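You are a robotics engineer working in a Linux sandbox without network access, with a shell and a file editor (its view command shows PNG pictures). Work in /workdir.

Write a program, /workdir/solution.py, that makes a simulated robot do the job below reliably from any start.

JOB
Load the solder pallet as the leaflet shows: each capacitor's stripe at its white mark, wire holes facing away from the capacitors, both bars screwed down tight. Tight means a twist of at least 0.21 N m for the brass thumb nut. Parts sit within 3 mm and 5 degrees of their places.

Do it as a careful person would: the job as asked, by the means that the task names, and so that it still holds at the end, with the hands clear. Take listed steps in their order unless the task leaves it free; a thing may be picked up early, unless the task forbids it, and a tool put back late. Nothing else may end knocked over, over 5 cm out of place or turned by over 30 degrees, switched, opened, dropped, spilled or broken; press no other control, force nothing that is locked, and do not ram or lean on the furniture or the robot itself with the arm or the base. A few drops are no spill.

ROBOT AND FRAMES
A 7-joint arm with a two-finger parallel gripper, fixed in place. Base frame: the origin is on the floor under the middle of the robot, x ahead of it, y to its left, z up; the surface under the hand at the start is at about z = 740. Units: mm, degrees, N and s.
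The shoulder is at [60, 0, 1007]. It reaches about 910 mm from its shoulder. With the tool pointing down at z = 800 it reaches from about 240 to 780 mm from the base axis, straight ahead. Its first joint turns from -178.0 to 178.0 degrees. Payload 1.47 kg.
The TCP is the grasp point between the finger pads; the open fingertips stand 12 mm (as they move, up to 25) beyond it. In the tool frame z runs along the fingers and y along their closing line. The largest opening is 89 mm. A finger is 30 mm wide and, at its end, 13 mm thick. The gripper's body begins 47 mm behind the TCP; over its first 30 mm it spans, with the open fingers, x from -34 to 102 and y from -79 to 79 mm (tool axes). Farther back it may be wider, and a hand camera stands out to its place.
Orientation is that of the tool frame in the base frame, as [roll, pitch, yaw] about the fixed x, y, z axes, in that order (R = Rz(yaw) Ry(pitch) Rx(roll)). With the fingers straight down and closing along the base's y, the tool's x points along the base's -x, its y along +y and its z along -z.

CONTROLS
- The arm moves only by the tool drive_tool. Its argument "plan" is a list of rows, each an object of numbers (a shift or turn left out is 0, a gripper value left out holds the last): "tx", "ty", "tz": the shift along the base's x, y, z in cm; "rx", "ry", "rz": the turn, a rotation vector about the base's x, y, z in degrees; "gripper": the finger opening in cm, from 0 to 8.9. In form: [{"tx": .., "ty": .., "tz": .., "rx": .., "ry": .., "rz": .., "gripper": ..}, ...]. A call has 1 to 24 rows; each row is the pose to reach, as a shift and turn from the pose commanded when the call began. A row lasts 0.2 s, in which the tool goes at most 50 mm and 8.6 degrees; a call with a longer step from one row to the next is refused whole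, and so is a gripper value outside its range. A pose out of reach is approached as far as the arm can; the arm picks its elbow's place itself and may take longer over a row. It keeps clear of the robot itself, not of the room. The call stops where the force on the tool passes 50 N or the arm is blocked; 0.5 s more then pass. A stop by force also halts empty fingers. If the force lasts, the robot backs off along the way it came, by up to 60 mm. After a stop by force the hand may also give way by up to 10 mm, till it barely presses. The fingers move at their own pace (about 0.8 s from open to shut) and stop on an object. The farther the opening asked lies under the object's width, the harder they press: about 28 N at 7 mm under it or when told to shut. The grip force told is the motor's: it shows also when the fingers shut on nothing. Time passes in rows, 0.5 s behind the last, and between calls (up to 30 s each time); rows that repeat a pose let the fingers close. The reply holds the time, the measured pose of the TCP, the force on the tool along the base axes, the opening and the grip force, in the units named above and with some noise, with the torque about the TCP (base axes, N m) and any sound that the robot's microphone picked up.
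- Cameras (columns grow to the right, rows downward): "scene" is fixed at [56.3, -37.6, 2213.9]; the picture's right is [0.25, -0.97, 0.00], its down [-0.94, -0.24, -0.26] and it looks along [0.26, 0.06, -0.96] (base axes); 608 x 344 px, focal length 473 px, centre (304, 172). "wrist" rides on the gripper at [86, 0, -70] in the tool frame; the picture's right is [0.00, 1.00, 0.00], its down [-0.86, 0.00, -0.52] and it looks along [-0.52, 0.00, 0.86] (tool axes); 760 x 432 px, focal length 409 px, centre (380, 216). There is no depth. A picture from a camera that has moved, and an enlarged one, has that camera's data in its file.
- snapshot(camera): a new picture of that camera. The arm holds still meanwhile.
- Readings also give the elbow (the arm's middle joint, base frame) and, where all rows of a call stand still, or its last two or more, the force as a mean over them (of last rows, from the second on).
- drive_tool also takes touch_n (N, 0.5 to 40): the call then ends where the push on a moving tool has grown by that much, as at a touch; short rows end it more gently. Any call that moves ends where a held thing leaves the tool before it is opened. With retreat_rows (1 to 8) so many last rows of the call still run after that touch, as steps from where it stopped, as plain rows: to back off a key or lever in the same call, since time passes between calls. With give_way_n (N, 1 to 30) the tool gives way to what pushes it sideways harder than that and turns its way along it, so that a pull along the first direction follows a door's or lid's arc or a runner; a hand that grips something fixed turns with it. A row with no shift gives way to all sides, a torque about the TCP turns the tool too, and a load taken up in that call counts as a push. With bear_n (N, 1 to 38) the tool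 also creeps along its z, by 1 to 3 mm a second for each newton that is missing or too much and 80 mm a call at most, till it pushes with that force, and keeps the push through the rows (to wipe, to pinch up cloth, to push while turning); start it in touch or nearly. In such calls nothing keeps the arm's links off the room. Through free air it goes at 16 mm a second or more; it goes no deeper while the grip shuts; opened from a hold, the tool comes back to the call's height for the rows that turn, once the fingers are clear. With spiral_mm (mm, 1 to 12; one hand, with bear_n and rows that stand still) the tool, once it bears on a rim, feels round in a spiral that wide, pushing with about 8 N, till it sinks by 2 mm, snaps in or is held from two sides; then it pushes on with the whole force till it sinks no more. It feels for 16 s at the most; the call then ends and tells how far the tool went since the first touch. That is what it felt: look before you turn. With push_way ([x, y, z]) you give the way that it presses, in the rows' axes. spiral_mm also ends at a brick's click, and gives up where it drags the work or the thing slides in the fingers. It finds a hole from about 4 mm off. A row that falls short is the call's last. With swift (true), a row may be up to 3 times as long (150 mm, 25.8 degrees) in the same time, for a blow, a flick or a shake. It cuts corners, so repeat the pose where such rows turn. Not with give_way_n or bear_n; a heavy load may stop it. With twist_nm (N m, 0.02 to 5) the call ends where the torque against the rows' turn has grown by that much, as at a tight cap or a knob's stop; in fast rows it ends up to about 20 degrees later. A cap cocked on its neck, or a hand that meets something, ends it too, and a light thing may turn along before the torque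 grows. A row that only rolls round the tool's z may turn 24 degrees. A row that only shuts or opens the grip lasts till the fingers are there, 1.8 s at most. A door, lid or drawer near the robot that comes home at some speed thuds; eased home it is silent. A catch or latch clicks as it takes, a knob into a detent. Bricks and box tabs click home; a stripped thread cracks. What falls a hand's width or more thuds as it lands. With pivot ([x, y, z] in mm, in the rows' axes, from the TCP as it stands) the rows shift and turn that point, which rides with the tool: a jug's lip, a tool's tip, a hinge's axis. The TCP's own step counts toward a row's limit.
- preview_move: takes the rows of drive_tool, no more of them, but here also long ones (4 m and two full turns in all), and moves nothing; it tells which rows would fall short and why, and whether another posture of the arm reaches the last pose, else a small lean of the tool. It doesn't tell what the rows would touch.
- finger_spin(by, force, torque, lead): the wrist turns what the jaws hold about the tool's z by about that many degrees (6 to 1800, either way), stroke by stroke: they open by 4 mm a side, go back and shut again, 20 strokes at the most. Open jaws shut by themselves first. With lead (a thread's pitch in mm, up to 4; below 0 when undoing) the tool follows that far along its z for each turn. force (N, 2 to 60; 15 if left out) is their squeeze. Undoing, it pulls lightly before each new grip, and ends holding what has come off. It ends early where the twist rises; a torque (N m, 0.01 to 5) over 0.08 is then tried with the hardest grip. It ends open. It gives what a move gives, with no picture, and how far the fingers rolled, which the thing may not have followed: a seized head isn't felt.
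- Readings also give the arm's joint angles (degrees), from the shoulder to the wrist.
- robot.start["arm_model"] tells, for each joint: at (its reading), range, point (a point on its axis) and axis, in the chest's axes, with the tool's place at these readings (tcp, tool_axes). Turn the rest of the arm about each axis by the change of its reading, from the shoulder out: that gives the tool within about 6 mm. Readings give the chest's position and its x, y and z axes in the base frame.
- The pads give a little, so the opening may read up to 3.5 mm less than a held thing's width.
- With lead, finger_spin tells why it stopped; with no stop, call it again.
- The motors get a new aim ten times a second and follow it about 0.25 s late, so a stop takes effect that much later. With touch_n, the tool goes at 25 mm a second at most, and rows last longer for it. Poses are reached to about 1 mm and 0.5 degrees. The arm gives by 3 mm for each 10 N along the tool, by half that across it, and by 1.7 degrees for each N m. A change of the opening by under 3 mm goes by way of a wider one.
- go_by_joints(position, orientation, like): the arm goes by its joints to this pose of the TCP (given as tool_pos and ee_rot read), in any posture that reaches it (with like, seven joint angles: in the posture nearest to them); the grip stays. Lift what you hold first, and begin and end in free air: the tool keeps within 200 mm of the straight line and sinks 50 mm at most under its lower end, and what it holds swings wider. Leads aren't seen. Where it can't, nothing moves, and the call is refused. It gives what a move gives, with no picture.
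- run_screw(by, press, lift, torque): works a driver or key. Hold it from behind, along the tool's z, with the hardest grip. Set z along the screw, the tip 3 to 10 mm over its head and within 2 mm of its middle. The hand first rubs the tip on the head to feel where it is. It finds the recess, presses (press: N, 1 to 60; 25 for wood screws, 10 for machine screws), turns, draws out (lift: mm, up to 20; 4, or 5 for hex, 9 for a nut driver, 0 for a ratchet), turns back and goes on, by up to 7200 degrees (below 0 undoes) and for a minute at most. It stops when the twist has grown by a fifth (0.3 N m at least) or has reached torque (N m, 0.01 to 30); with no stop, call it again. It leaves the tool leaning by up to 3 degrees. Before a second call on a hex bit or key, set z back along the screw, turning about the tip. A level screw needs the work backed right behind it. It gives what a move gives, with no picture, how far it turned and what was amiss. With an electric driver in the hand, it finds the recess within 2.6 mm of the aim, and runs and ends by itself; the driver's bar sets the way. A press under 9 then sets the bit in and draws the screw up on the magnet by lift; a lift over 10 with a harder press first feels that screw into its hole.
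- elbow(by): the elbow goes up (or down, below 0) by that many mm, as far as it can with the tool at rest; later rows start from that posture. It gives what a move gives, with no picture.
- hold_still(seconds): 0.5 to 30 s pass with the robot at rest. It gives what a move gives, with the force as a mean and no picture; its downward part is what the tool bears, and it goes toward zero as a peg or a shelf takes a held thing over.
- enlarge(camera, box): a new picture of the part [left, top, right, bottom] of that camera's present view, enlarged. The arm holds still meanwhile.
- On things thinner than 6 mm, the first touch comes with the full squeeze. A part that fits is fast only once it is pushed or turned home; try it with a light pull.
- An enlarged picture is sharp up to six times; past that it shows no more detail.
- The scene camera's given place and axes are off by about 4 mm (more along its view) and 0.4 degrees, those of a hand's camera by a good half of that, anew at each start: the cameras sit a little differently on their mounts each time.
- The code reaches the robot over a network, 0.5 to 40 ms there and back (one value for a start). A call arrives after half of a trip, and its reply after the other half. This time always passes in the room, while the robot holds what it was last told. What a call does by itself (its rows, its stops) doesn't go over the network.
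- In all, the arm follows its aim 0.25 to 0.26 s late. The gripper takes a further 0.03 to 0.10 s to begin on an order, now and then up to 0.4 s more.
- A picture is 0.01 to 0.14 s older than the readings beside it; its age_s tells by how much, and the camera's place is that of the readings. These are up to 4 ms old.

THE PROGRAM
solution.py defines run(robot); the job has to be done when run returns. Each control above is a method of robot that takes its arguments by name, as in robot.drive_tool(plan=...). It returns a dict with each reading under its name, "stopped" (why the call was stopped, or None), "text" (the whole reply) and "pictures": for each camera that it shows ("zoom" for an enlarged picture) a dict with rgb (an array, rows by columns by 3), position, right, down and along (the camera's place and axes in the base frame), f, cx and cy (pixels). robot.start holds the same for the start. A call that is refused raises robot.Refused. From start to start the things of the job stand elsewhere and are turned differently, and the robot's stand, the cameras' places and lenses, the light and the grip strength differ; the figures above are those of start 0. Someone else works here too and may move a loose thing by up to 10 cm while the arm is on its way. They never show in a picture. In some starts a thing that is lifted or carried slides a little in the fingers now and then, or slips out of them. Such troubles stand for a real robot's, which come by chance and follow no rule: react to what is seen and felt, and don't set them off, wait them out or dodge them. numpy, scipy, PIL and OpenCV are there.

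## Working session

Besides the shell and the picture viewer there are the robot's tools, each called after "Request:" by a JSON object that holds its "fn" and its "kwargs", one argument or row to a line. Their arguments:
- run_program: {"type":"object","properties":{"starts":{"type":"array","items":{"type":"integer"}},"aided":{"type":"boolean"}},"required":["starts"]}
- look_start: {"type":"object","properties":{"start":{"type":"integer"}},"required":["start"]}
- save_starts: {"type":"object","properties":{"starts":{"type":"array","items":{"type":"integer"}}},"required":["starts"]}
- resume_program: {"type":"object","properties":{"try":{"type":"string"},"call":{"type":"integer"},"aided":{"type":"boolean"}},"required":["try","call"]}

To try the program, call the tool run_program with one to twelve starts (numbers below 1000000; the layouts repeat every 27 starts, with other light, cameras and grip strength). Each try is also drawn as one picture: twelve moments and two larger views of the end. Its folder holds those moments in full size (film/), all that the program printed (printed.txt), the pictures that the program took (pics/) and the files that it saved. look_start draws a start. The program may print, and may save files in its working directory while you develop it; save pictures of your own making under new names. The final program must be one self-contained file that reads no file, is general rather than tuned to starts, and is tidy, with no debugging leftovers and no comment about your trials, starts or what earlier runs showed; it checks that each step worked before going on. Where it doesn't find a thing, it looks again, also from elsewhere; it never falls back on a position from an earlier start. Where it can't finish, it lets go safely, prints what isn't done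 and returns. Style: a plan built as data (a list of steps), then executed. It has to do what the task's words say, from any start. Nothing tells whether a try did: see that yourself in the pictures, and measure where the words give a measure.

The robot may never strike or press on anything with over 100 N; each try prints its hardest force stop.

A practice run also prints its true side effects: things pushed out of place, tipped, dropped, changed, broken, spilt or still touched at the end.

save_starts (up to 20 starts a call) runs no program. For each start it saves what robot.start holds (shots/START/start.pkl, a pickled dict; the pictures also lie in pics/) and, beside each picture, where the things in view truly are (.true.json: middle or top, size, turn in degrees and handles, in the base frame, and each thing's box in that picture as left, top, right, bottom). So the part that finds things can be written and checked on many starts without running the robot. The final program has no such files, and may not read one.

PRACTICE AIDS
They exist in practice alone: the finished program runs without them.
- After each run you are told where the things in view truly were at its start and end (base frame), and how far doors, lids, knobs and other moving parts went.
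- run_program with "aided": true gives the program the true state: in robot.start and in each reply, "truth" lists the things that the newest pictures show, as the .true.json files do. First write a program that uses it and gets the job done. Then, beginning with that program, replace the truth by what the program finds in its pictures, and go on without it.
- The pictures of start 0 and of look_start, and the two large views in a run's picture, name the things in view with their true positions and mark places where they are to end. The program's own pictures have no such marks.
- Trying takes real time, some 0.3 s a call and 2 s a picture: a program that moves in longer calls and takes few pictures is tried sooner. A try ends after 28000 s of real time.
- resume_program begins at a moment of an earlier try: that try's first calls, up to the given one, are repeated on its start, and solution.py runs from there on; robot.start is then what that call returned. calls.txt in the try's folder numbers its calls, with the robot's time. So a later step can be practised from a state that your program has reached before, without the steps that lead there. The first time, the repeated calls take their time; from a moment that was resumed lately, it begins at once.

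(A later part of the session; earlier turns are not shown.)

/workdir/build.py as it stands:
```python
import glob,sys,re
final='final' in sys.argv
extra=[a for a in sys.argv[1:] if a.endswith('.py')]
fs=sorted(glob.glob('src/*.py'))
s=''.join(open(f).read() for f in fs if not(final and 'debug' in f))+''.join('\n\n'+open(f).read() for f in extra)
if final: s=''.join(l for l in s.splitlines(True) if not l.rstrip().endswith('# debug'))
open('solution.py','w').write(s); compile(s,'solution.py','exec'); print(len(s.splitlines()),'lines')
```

```bash
cd /workdir && wc -l src/*.py && ls runs | tail -5
```

```text
    96 src/00_head.py
    16 src/05_debug.py
   124 src/10_shapes.py
   179 src/15_models.py
    30 src/17_colour.py
   273 src/20_vision.py
   306 src/25_scene.py
   173 src/30_arm.py
    54 src/32_eye.py
   177 src/35_grasp.py
    81 src/40_pilot.py
   146 src/42_scout.py
   170 src/44_hand.py
   207 src/46_work.py
    51 src/50_plan.py
  2083 total
022_start61
023_start61
023_start91
024_start61
024_start91
```

```bash
cd /workdir && python build.py && python chk.py | grep -v "unused local"; wc solution.py; diff -r src src_021 | head -300
```

```text
2083 lines
unused {'_pickle', 'run'}
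unused methods set()
  2083  13008 107874 solution.py
diff -r src/25_scene.py src_021/25_scene.py
6c6
< CLEAR, FIRM = 0.75, 0.52  # of the edges' agreement
---
> FIRM = 0.52  # of the edges' agreement
64,76d63
< def fit_nearby(shape, pose, picture, others):
<     """Fits a board or the pallet round its known pose, and more widely if that is not clear: (agreement, pose)."""
<     def fitted(start):
<         seen = refine(shape, start, [picture], (1.5, 1.5, 0, 0, 0, 0.7), reach=1.8, others=others)
<         return edge_agreement(shape, seen, [picture], others), seen
< 
<     fits = [fitted(pose)]
<     if fits[0][0] < CLEAR:
<         turns = [pose @ turn("z", angle) for angle in range(-3, 4)]
<         fits += [fitted(fitted(start)[1]) for _, start in search(shape, turns, picture, 12, 0.8, others, keep=3)]
<     return best_of(fits)
< 
< 
107,114d93
<     def shift_fixture(self, shape, pose):
<         """Notes a new pose of the pallet or the tray, and takes along what is on it."""
<         old = self.fixtures[shape]
<         for thing in self.things:
<             if is_over(shape, old, thing.middle):
<                 thing.pose = pose @ inverse(old) @ thing.pose
<         self.add_fixture(shape, pose)
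< 
225c204
<         """Finds the pallet or the tray anew if it has been shifted."""
---
>         """Finds the pallet or the tray anew if it has been shifted, and takes along what is on it."""
241c220
<         if edges < CLEAR:
---
>         if edges < FIRM:
243,245c222,223
<             starts = [start for picture, radius in product(showing, (15, 110))
<                       for _, start in search(shape, turns, picture, radius, 2, keep=2)]
<             edges, pose = best_of([(edges, pose), *(fitted(fitted(start, 4)[1], 2) for start in starts)])
---
>             edges, pose = best_of(fitted(fitted(start, 4)[1], 2) for picture, radius in product(showing, (15, 110))
>                                   for _, start in search(shape, turns, picture, radius, 2, keep=2))
248c226,228
<             self.shift_fixture(shape, pose)
---
>             for thing in loads:
>                 thing.pose = pose @ inverse(old) @ thing.pose
>             self.add_fixture(shape, pose)
diff -r src/35_grasp.py src_021/35_grasp.py
97c97
<     costs = (np.interp(bare - radius, (-25, 10, 60), (3, 1, 0)) + np.interp(inside, (10, 50, 100, 160), (9, 3, 1, 0))
---
>     costs = (np.interp(bare - radius, (-25, 10, 60), (3, 1, 0)) + np.interp(inside, (10, 50, 100), (8, 2, 0))
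diff -r src/40_pilot.py src_021/40_pilot.py
17,19d16
<     halfway, ahead = (start + goal)[:3, 3] / 2, outward(start[:3, 3]) + outward(goal[:3, 3])
<     past_robot = radius_of(halfway) < 250 and norm(ahead) < 1.6
<     bypass = [tool_pose(SHOULDER * [1, 1, 0] + 380 * unit(ahead) + halfway[2] * UP, bearing(ahead))] * past_robot
22c19
<         stops = [start, *(righted(start, bounds) for bounds in first), *bypass, *(righted(goal, bounds) for bounds in last), goal]
---
>         stops = [start, *(righted(start, bounds) for bounds in first), *(righted(goal, bounds) for bounds in last), goal]
diff -r src/42_scout.py src_021/42_scout.py
92,95c92,94
<             with suppress(Trouble):
<                 pictures = self.look_around(point)
<                 if len(self.scene.of_kind(kind)) < count:
<                     self.scene.detect(kind, pictures, FAINT)
---
>             pictures = self.look_around(point)
>             if len(self.scene.of_kind(kind)) < count:
>                 self.scene.detect(kind, pictures, FAINT)
diff -r src/46_work.py src_021/46_work.py
5,6c5
< NUT_WIDTH, THREAD_START, THREAD_PITCH = 27.4, 6.6, 1.0
< TIGHTENING_NM, PROOF_NM = 0.3, 0.25
---
> NUT_WIDTH, THREAD_START, THREAD_PITCH, TIGHTENING_NM = 27.4, 6.6, 1.0, 0.3
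39c38,39
<         edges, seen = fit_nearby(shape, pose, picture, others)
---
>         seen = refine(shape, pose, [picture], (1.5, 1.5, 0, 0, 0, 0.7), reach=1.8, others=others)
>         edges = edge_agreement(shape, seen, [picture], others)
46c46
<             self.scene.shift_fixture(PALLET, seen)
---
>             self.scene.fixtures[PALLET] = seen
151,178c151,160
<     def spin_nut(self, angle, force):
<         """Turns the nut between the fingers by so much, or till it turns hard; tells whether it came tight."""
<         while angle > 20:
<             reply = self.arm.call("finger_spin", by=min(angle, 1080), force=force, torque=TIGHTENING_NM, lead=THREAD_PITCH)
<             if reply["stopped"]:
<                 return "torque asked for" in reply["stopped"]
<             angle -= max(reply.get("fingers rolled", 0), 180)
<         return False
< 
<     def withstands_stroke(self, tool):
<         """Turns the nut slowly from a tool pose, with the hardest grip; tells whether it withstood the proof twist."""
<         arm = self.arm
<         arm.move(tool)
<         arm.set_gap(0)
<         stopped = arm.drive([arm.tool @ turn("z", angle) for angle in range(2, 49, 2)], twist_nm=PROOF_NM)
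<         arm.set_gap(NUT_WIDTH + SPARE_OPENING)
<         return "torque" in (stopped or "")
< 
<     def turn_nut(self, thing, height):
<         """Turns a nut down its stud by a height, or till it is tight; tells whether it came tight."""
<         position = thing.pose[:3, 3] + (7 + fingertip(NUT_WIDTH)) * UP
<         tool = tool_pose(position, bearing(outward(position)))
<         self.take(thing, Grasp(inverse(thing.pose) @ tool, inverse(thing.pose) @ tool, NUT_WIDTH, 0))
<         tight = self.spin_nut(360 * height / THREAD_PITCH, 15)
<         if not tight:  # weak fingers slip on a nut that is down before they feel the rise
<             tight = sum(self.withstands_stroke(shift(z=-height) @ tool) for _ in range(4)) >= 2
<             self.spin_nut(120, 60)
<         self.arm.move(shift(z=HOVER) @ self.arm.tool, step=20)
---
>     def turn_nut(self, thing, angle):
>         """Turns a nut on its stud by so much, or till it is tight; tells whether it came tight."""
>         arm, position = self.arm, thing.pose[:3, 3] + (7 + fingertip(NUT_WIDTH)) * UP
>         tool = inverse(thing.pose) @ tool_pose(position, bearing(outward(position)))
>         self.take(thing, Grasp(tool, tool, NUT_WIDTH, 0))
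>         tight = False
>         while angle > 0 and not tight:
>             reply = arm.call("finger_spin", by=1080, force=15, torque=TIGHTENING_NM, lead=THREAD_PITCH)
>             angle, tight = angle - max(reply.get("fingers rolled", 0), 360), "torque asked for" in (reply["stopped"] or "")
>         arm.move(shift(z=HOVER) @ arm.tool, step=20)
196,197c178
<         height = THREAD_START
<         for _ in range(6):
---
>         for _ in range(3):
199c180
<                 tight = self.turn_nut(place.thing, max(height, 0.8))
---
>                 tight = self.turn_nut(place.thing, 360 * (THREAD_START / THREAD_PITCH + 3))
201,202c182
<                 height = self.height_on_stud(place)
<                 if tight and height < 2:
---
>                 if self.height_on_stud(place) < 2 and tight:
```

```bash
cd /workdir && cat src/00_head.py src/05_debug.py src/30_arm.py src/32_eye.py src/40_pilot.py
```

```text
"""Loads the solder pallet: boards, relays, capacitors, terminal blocks, bars and thumb nuts.

Every thing is found by matching a model of its edges and colours with pictures of the wrist
camera. Poses are 4 x 4 matrices in the base frame; lengths are in mm and angles in degrees.
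"""
from collections import namedtuple
from contextlib import suppress
from functools import lru_cache
from itertools import product

import cv2
import numpy as np
from scipy.ndimage import gaussian_filter1d
from scipy.optimize import least_squares
from scipy.spatial import ConvexHull
from scipy.spatial.transform import Rotation

TABLE_Z = 740.0
SHOULDER = np.array([60.0, 0.0, 1007.0])
UP = np.array([0.0, 0.0, 1.0])


class Trouble(Exception):
    """A step did not work out; the message tells what was seen or felt."""


# ---------------------------------------------------------------- poses

def shift(x=0.0, y=0.0, z=0.0):
    pose = np.eye(4)
    pose[:3, 3] = x, y, z
    return pose


def spin(vector):
    """The pose that turns by a rotation vector."""
    pose = np.eye(4)
    pose[:3, :3] = Rotation.from_rotvec(vector, degrees=True).as_matrix()
    return pose


def turn(axis, angle):
    return spin(np.eye(3)["xyz".index(axis)] * angle)


def inverse(pose):
    return np.linalg.inv(pose)


def carry(pose, points):
    return np.asarray(points, float) @ pose[:3, :3].T + pose[:3, 3]


def turn_between(a, b):
    """The rotation vector, in base axes, that takes pose a to pose b."""
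    return Rotation.from_matrix(b[:3, :3] @ a[:3, :3].T).as_rotvec(degrees=True)


def turned_about(pose, point, vector):
    return shift(*point) @ spin(vector) @ shift(*-np.asarray(point)) @ pose


def norm(vector):
    return float(np.linalg.norm(vector))


def unit(vectors):
    return vectors / (np.linalg.norm(vectors, axis=-1, keepdims=True) + 1e-12)


def dot(a, b):
    return (a * b).sum(-1, keepdims=True)


def angle_about(axis, a, b):
    """The angle from a to b round an axis."""
    return np.degrees(np.arctan2(dot(np.cross(a, b), axis), dot(a, b)))


def wrap(angle):
    return (angle + 180.0) % 360.0 - 180.0


def bearing(vector):
    return float(np.degrees(np.arctan2(vector[1], vector[0])))


def lean_of(pose):
    """The angle between the pose's z axis and the vertical."""
    return float(np.degrees(np.arccos(np.clip(pose[2, 2], -1, 1))))


def fingertip(gap):
    """How far the fingertips stand beyond the TCP; they swing on 55 mm links."""
    return np.sqrt(55.0 ** 2 - ((gap - 18.0) / 2) ** 2) - 29.7



import time as _time, pickle as _pickle  # debug
_log = open("log.txt", "w") if __name__ != "__offline__" else None  # debug
def log(*words):  # debug
    text = " ".join(np.array2string(np.round(w, 2), suppress_small=True, max_line_width=200) if isinstance(w, np.ndarray) else f"{w:.2f}" if isinstance(w, float) else str(w) for w in words)  # debug
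    print(text, file=_log, flush=True)  # debug
def brief(pose):  # debug
    return "(%.1f %.1f %.1f | %.1f lean %.1f)" % (*pose[:3, 3], bearing(pose[:3, 0]), min(lean_of(pose), 180 - lean_of(pose)) if abs(lean_of(pose) - 90) > 25 and pose[2, 2] < 0 else lean_of(pose))  # debug
_calls = [0]  # debug
def debug_call(arm, control, arguments, reply):  # debug
    _calls[0] += 1  # debug
    extra = {k: v for k, v in arguments.items() if k not in ("plan", "box", "camera")}  # debug
    text = reply.get("text", "")  # debug
    sound = [line for line in text.splitlines() if "sound" in line or "hear" in line]  # debug
    log("   #%d" % _calls[0], reply.get("clock"), control, len(arguments.get("plan", [])), extra or "", brief(arm.tool), "gap", arm.gap, "F", reply.get("force"), "q", np.round(reply.get("joint angles", [0])).astype(int), reply.get("stopped") or "", sound or "", text.replace("\n", "; ") if control in ("finger_spin", "go_by_joints", "preview_move") or "spiral_mm" in arguments else "")  # debug


# ---------------------------------------------------------------- the arm

def tool_pose(position, heading, swing=(0, 0, 0)):
    """The tool pointing down with its camera's side towards heading, then swung by a rotation vector."""
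    return shift(*position) @ spin(swing) @ turn("z", heading) @ turn("x", 180)


def heading_and_swing(pose):
    swing = unit(np.cross(-UP, pose[:3, 2])) * (180 - lean_of(pose))
    return bearing((spin(-swing) @ pose)[:3, 0]), swing


def outward(point):
    return unit((point - SHOULDER) * [1, 1, 0])


def radius_of(point):
    return norm((point - SHOULDER)[:2])


def at_radius(point, radius):
    """The point moved towards or away from the shoulder's axis."""
    return point + (radius - radius_of(point)) * outward(point)


def posture(tools):
    """The joint angles that reach these tool poses with the elbow up, and the wrist's place from the shoulder."""
    along, upper, lower = tools[..., :3, 2], 297.7, 351.2
    forearm = flange = tools[..., :3, 3] - 247 * along - SHOULDER
    for _ in range(4):
        aside = unit(forearm - along * dot(forearm, along))
        wrist = flange - 76 * aside
        out, span = unit(wrist * [1, 1, 0]), np.sqrt(dot(wrist, wrist))
        rise = np.arcsin(wrist[..., 2:] / span)
        at_shoulder, at_wrist = (np.arccos(((span ** 2 + a * a - b * b) / (2 * span * a)).clip(-1, 1))
                                 for a, b in ((upper, lower), (lower, upper)))
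        pitch = rise - at_wrist - np.radians(12.75)
        forearm = out * np.cos(pitch) + UP * np.sin(pitch)
    hinge, second = unit(np.cross(forearm, along)), 79.85 - np.degrees(rise + at_shoulder)
    joints = [angle_about(UP, np.array([1, 0, 0]), out), second, 0 * second, 90 - np.degrees(pitch) - second,
              angle_about(forearm, np.cross(UP, out), hinge), angle_about(hinge, forearm, along),
              angle_about(along, aside, tools[..., :3, 0])]
    return np.concatenate(joints, -1), wrist


def strain(tools, leeway=0):
    """What each tool pose costs the arm; infinite if the wrist is too far out, on the robot or nearly straight."""
    joints, wrist = posture(tools)
    span, bend, roll = np.linalg.norm(wrist, axis=-1), joints[..., 5], abs(joints[..., 6])
    flange = tools[..., :3, 3] - 247 * tools[..., :3, 2] - SHOULDER
    possible = ((span < 642 + leeway / 5) & (np.linalg.norm(flange[..., :2], axis=-1) > 195 - leeway)
                & (joints[..., 3] < 178 + leeway / 5) & (abs(joints[..., 4]) < 110 + leeway) & (bend > 15 - leeway / 3))
    cost = np.interp(span, (620, 637, 642), (0, 2, 6)) + np.interp(bend, (15, 26), (3, 0)) + np.interp(roll, (150, 180), (0, 2))
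    return np.where(possible, cost, np.inf)


def in_reach(tools, leeway=0):
    return np.isfinite(strain(tools, leeway))


def easiest_heading(pose):
    """The heading at which the last joint would stand in the middle of its range."""
    out = bearing(pose[:3, 3] - SHOULDER)
    return out + wrap(heading_and_swing(pose)[0] + posture(pose)[0][6] - out)


def rows_for(poses, start, gap=None):
    rows, turned = [], np.zeros(3)
    for pose in poses:
        short = turn_between(start, pose)
        turned = min(short, short - 360 * unit(short), key=lambda vector: norm(vector - turned))
        values = [*(pose[:3, 3] - start[:3, 3]) / 10, *turned]
        rows.append(dict(zip(("tx", "ty", "tz", "rx", "ry", "rz"), map(float, values))))
        if gap is not None:
            rows[-1]["gripper"] = float(np.clip(gap, 0, 89)) / 10
    return rows


class Arm:
    """The robot's controls, with the newest readings."""

    def __init__(self, robot):
        self.robot, self.fell_short = robot, False
        self.note(robot.start)

    def note(self, reply):
        self.joints, self.gap = reply["joint angles"], reply["finger_gap"]
        self.tool = shift(*reply["tool_pos"])
        self.tool[:3, :3] = Rotation.from_euler("xyz", reply["ee_rot"], degrees=True).as_matrix()

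    def call(self, control, **arguments):
        try:
            reply = getattr(self.robot, control)(**arguments)
        except self.robot.Refused as refusal:
            raise Trouble(f"{control} was refused: {refusal}") from refusal
        if "tool_pos" in reply and "joint angles" in reply:
            self.note(reply)
        debug_call(self, control, arguments, reply)  # debug
        return reply

    def drive(self, poses, gap=None, **how):
        """Drives through the poses; gives the reason if it was stopped on the way."""
        start = self.tool
        while poses:
            chunk, poses = poses[:24], poses[24:]
            stopped = self.call("drive_tool", plan=rows_for(chunk, start, gap), **how)["stopped"]
            if stopped:
                return stopped
            start = chunk[-1]
        return None

    def route(self, goals, step=45.0, turn_step=7.5, dwell=0):
        """Poses on straight lines through the goals, turning the way that the last joint allows."""
        poses, start = [], self.tool
        heading, swing = heading_and_swing(start)
        free = easiest_heading(start) - self.joints[6]
        heading = free + wrap(heading - free)
        for goal in goals:
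            new_heading, new_swing = heading_and_swing(goal)
            new_heading = heading + wrap(new_heading - heading)
            easiest = easiest_heading(goal)
            if abs(new_heading - easiest) > 182:
                new_heading = easiest + wrap(new_heading - easiest)
            way = goal[:3, 3] - start[:3, 3]
            count = int(max(norm(way) / step, np.hypot(new_heading - heading, norm(new_swing - swing)) / turn_step)) + 1
            poses += [tool_pose(start[:3, 3] + t * way, heading + t * (new_heading - heading), swing + t * (new_swing - swing))
                      for t in (np.arange(1, count + 1 + dwell) / count).clip(0, 1)]
            start, heading, swing = goal, new_heading, new_swing
        return poses

    def move(self, *goals, gap=None, rest=3, step=45.0):
        poses = self.route(goals, step, dwell=1)
        stopped = self.drive(poses + poses[-1:] * (rest - 1), gap)
        if stopped:
            raise Trouble(f"the arm was {stopped}")
        self.fell_short = norm(self.tool[:3, 3] - goals[-1][:3, 3]) > 12 or norm(turn_between(self.tool, goals[-1])) > 6
        if self.fell_short:
            raise Trouble("the arm fell short")

    def is_contorted(self):
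        return self.fell_short or abs(self.joints[2]) > 70 or abs(self.joints[4]) > 130 or self.joints[5] < 3

    def unwind(self):
        """Draws the hand up and back as far as it goes, then brings the joints into their plain posture."""
        point = at_radius(self.tool[:3, 3], 420) * [1, 1, 0] + (TABLE_Z + 280) * UP
        for goal in (shift(z=np.clip(point[2] - self.tool[2, 3], 0, 110)) @ self.tool, shift(*point - self.tool[:3, 3]) @ self.tool):
            way = goal[:3, 3] - self.tool[:3, 3]
            self.drive([shift(*part * way) @ self.tool for part in np.linspace(0, 1, int(norm(way) / 40) + 2)[1:]])
        home, self.fell_short = tool_pose(point, bearing(outward(point))), False
        self.call("go_by_joints", position=point.tolist(), like=posture(home)[0].tolist(),
                  orientation=Rotation.from_matrix(home[:3, :3]).as_euler("xyz", degrees=True).tolist())

    def settle(self, goal, within=0.35):
        """Corrects the position that the last move left; small turns would only stir the joints."""
        for _ in range(5):
            miss = goal[:3, 3] - self.tool[:3, 3]
            if norm(miss * [1, 1, 0.4]) < within:
                break
            self.drive([shift(*miss) @ self.tool] * 3)

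    def feel(self, way, force, step=1.5):
        """Shifts the tool slowly; tells whether a touch ended the move."""
        count = int(norm(way) / step) + 1
        return self.drive([shift(*np.asarray(way) * (row + 1) / count) @ self.tool for row in range(count)], touch_n=force) is not None

    def set_gap(self, gap):
        self.drive([self.tool] * 2, gap)

    def reaches(self, *goals):
        poses = self.route(goals, 200, 40)
        return len(poses) > 24 or "would fall short" not in self.call("preview_move", plan=rows_for(poses, self.tool))


class Eye:
    """The wrist camera, with what is known of its mount and of the light."""

    def __init__(self, arm):
        self.arm, self.offset, self.mount = arm, np.zeros(3), np.eye(4)
        self.finder = Picture(arm.robot.start["pictures"]["wrist"], arm.tool, arm.gap)
        self.on_tool, self.grey = inverse(arm.tool) @ self.finder.told, self.finder.grey

    def corrected(self, picture):
        camera = shift(*-self.offset) @ picture.told
        picture.camera, picture.tool, picture.grey = camera @ self.mount, camera @ inverse(self.on_tool), self.grey
        return picture

    def align(self, pictures):
        """Finds the steady offset between the places told for the camera and those read for the tool."""
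        terms = np.vstack([np.hstack([picture.reading[:3, :3], np.eye(3)]) for picture in pictures])
        gaps = np.concatenate([picture.told[:3, 3] - picture.reading[:3, 3] for picture in pictures])
        self.on_tool[:3, 3], self.offset = np.linalg.lstsq(terms, gaps, rcond=None)[0].reshape(2, 3)
        turns = [picture.reading[:3, :3].T @ picture.told[:3, :3] for picture in pictures]
        self.on_tool[:3, :3] = Rotation.from_matrix(turns).mean().as_matrix()

    def look(self):
        data = self.arm.call("snapshot", camera="wrist")["pictures"]["wrist"]
        return self.corrected(Picture(data, self.arm.tool, self.arm.gap))

    def look_closely(self, points, margin):
        """An enlarged picture of the points, with margin mm round them."""
        self.finder.camera = self.arm.tool @ self.on_tool @ self.mount
        size, pixels = np.array(self.finder.rgb.shape[1::-1]), self.finder.project(points)
        half = np.ptp(pixels, axis=0) / 2 + margin * self.finder.scale(points).mean()
        half = size * np.clip((half / size).max(), 1 / 8, 1 / 2)
        if half[0] > 0.45 * size[0]:
            return self.look()
        middle = np.clip((pixels.min(0) + pixels.max(0)) / 2, half, size - half)
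        box = [*map(float, middle - half), *map(float, middle + half)]
        data = self.arm.call("enlarge", camera="wrist", box=box)["pictures"]["zoom"]
        return self.corrected(Picture(data, self.arm.tool, self.arm.gap))

    def pose_to_see(self, point, distance, heading, straight_down=False, lean=0):
        """Where the tool has to be for a point to lie in the middle of the picture; lean swings it outward."""
        along = self.on_tool[:3, 2]
        tool = tool_pose((0, 0, 0), heading, lean * np.cross(outward(point), UP))
        tool = tool @ turn("y", straight_down * np.degrees(np.arctan2(-along[0], along[2])))
        return shift(*point - carry(tool, self.on_tool[:3, 3] + distance * along)) @ tool

    def viewpoints(self, point, distance):
        """Tool poses in reach from which a point is seen from all round, the easiest first."""
        tools = np.array([self.pose_to_see(point, distance, bearing(outward(point)) + side, *slant)
                          for side in range(-150, 180, 30)
                          for slant in ((False, 0), (True, 0), (False, -20), (False, 15), (False, 30), (False, 42))])
        costs = strain(tools) + [(180 - lean_of(tool)) / 15 + norm(turn_between(self.arm.tool, tool)) / 90 for tool in tools]
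        return [tools[i] for i in np.argsort(costs) if np.isfinite(costs[i])]


# ---------------------------------------------------------------- getting about

FLIGHT_LEVELS = TABLE_Z + np.array([56.0, 84.0, 120.0, 180.0, 280.0])
RIGHTINGS = ((0, []), (40, [(300, 600)]), (80, [(450, 450)]))  # a cost, and the radii at which the hand is righted

Hold = namedtuple("Hold", "thing pose width")  # the part's pose in the tool's frame


def ways_between(start, goal, points):
    """Ways across from over one pose to over another, the lowest and straightest first."""
    def righted(pose, bounds):
        position = at_radius(pose[:3, 3], np.clip(radius_of(pose[:3, 3]), *bounds))
        return tool_pose(position, heading_and_swing(pose)[0])

    halfway, ahead = (start + goal)[:3, 3] / 2, outward(start[:3, 3]) + outward(goal[:3, 3])
    past_robot = radius_of(halfway) < 250 and norm(ahead) < 1.6
    bypass = [tool_pose(SHOULDER * [1, 1, 0] + 380 * unit(ahead) + halfway[2] * UP, bearing(ahead))] * past_robot
    choices = sorted(product(FLIGHT_LEVELS, RIGHTINGS, RIGHTINGS), key=lambda item: item[0] + item[1][0] + item[2][0])
    for level, (_, first), (_, last) in choices:
        stops = [start, *(righted(start, bounds) for bounds in first), *bypass, *(righted(goal, bounds) for bounds in last), goal]
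        yield [shift(z=max(0, level - carry(stop, points)[:, 2].min())) @ stop for stop in stops]


class Pilot:
    """Takes the hand, and what it holds, from place to place."""

    def __init__(self, robot):
        self.arm = Arm(robot)
        self.eye = Eye(self.arm)
        self.scene = Scene()
        self.hold = None

    def outline(self, gap):
        """Points on the hand, as it is and opened to gap, and on what it holds; in the tool's frame."""
        points = [hand_points(min(opening, 30), opening) for opening in {self.arm.gap, gap or self.arm.gap}]
        if self.hold:
            points.append(carry(self.hold.pose, self.hold.thing.kind.shape.points[::3]))
        return np.vstack(points)

    def travel(self, goal, gap=None, keep_clear=False):
        """Goes up, across and down to a pose by a low way that is clear; with keep_clear it may stay higher."""
        arm, points = self.arm, self.outline(gap)
        heights = cv2.dilate(self.scene.heights(self.hold and self.hold.thing), np.ones((21, 21))) + 10
        heights = np.maximum(heights, FLIGHT_LEVELS[0] - 3)

        def is_clear(poses):
            placed = np.array([carry(pose, points) for pose in poses])
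            return (placed[..., 2] > heights_at(heights, placed)).all()

        if arm.is_contorted():
            arm.unwind()
        for _ in range(20 * keep_clear):
            if not is_clear([goal]):
                goal = shift(z=8) @ goal
        way, least = None, np.inf
        for stops in ways_between(arm.tool, goal, points):
            across = np.array(arm.route(stops, 12)[len(arm.route(stops[:1], 12)) - 1:])
            unreached = (~in_reach(across, 10)).sum()
            if unreached < least and is_clear(across):
                way, least = stops, unreached
            if least == 0:
                break
        if way is None:
            log("  no way", brief(arm.tool), brief(goal))  # debug
            raise Trouble("there is no clear way for the hand")
        if least: log("  UNREACHED", least, brief(arm.tool), brief(goal))  # debug
        strayed, step = abs(arm.joints[2]) > 30, 30 if self.hold else 45
        if (strayed or gap is not None) and norm(way[0] - arm.tool) > 1:
            arm.move(way[0], rest=1, step=step)
        if strayed:
            arm.call("elbow", by=300)
        arm.move(*(pose for pose, after in zip(way, way[1:] + [goal]) if norm(pose - after) > 0.01), goal, gap=gap, step=step)

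    def look_from(self, tool):
        self.travel(tool, 89, keep_clear=True)
        return self.eye.look()

    def view(self, point, distance, heading, straight_down=False):
        return self.look_from(self.eye.pose_to_see(np.asarray(point, float), distance, heading, straight_down))
```

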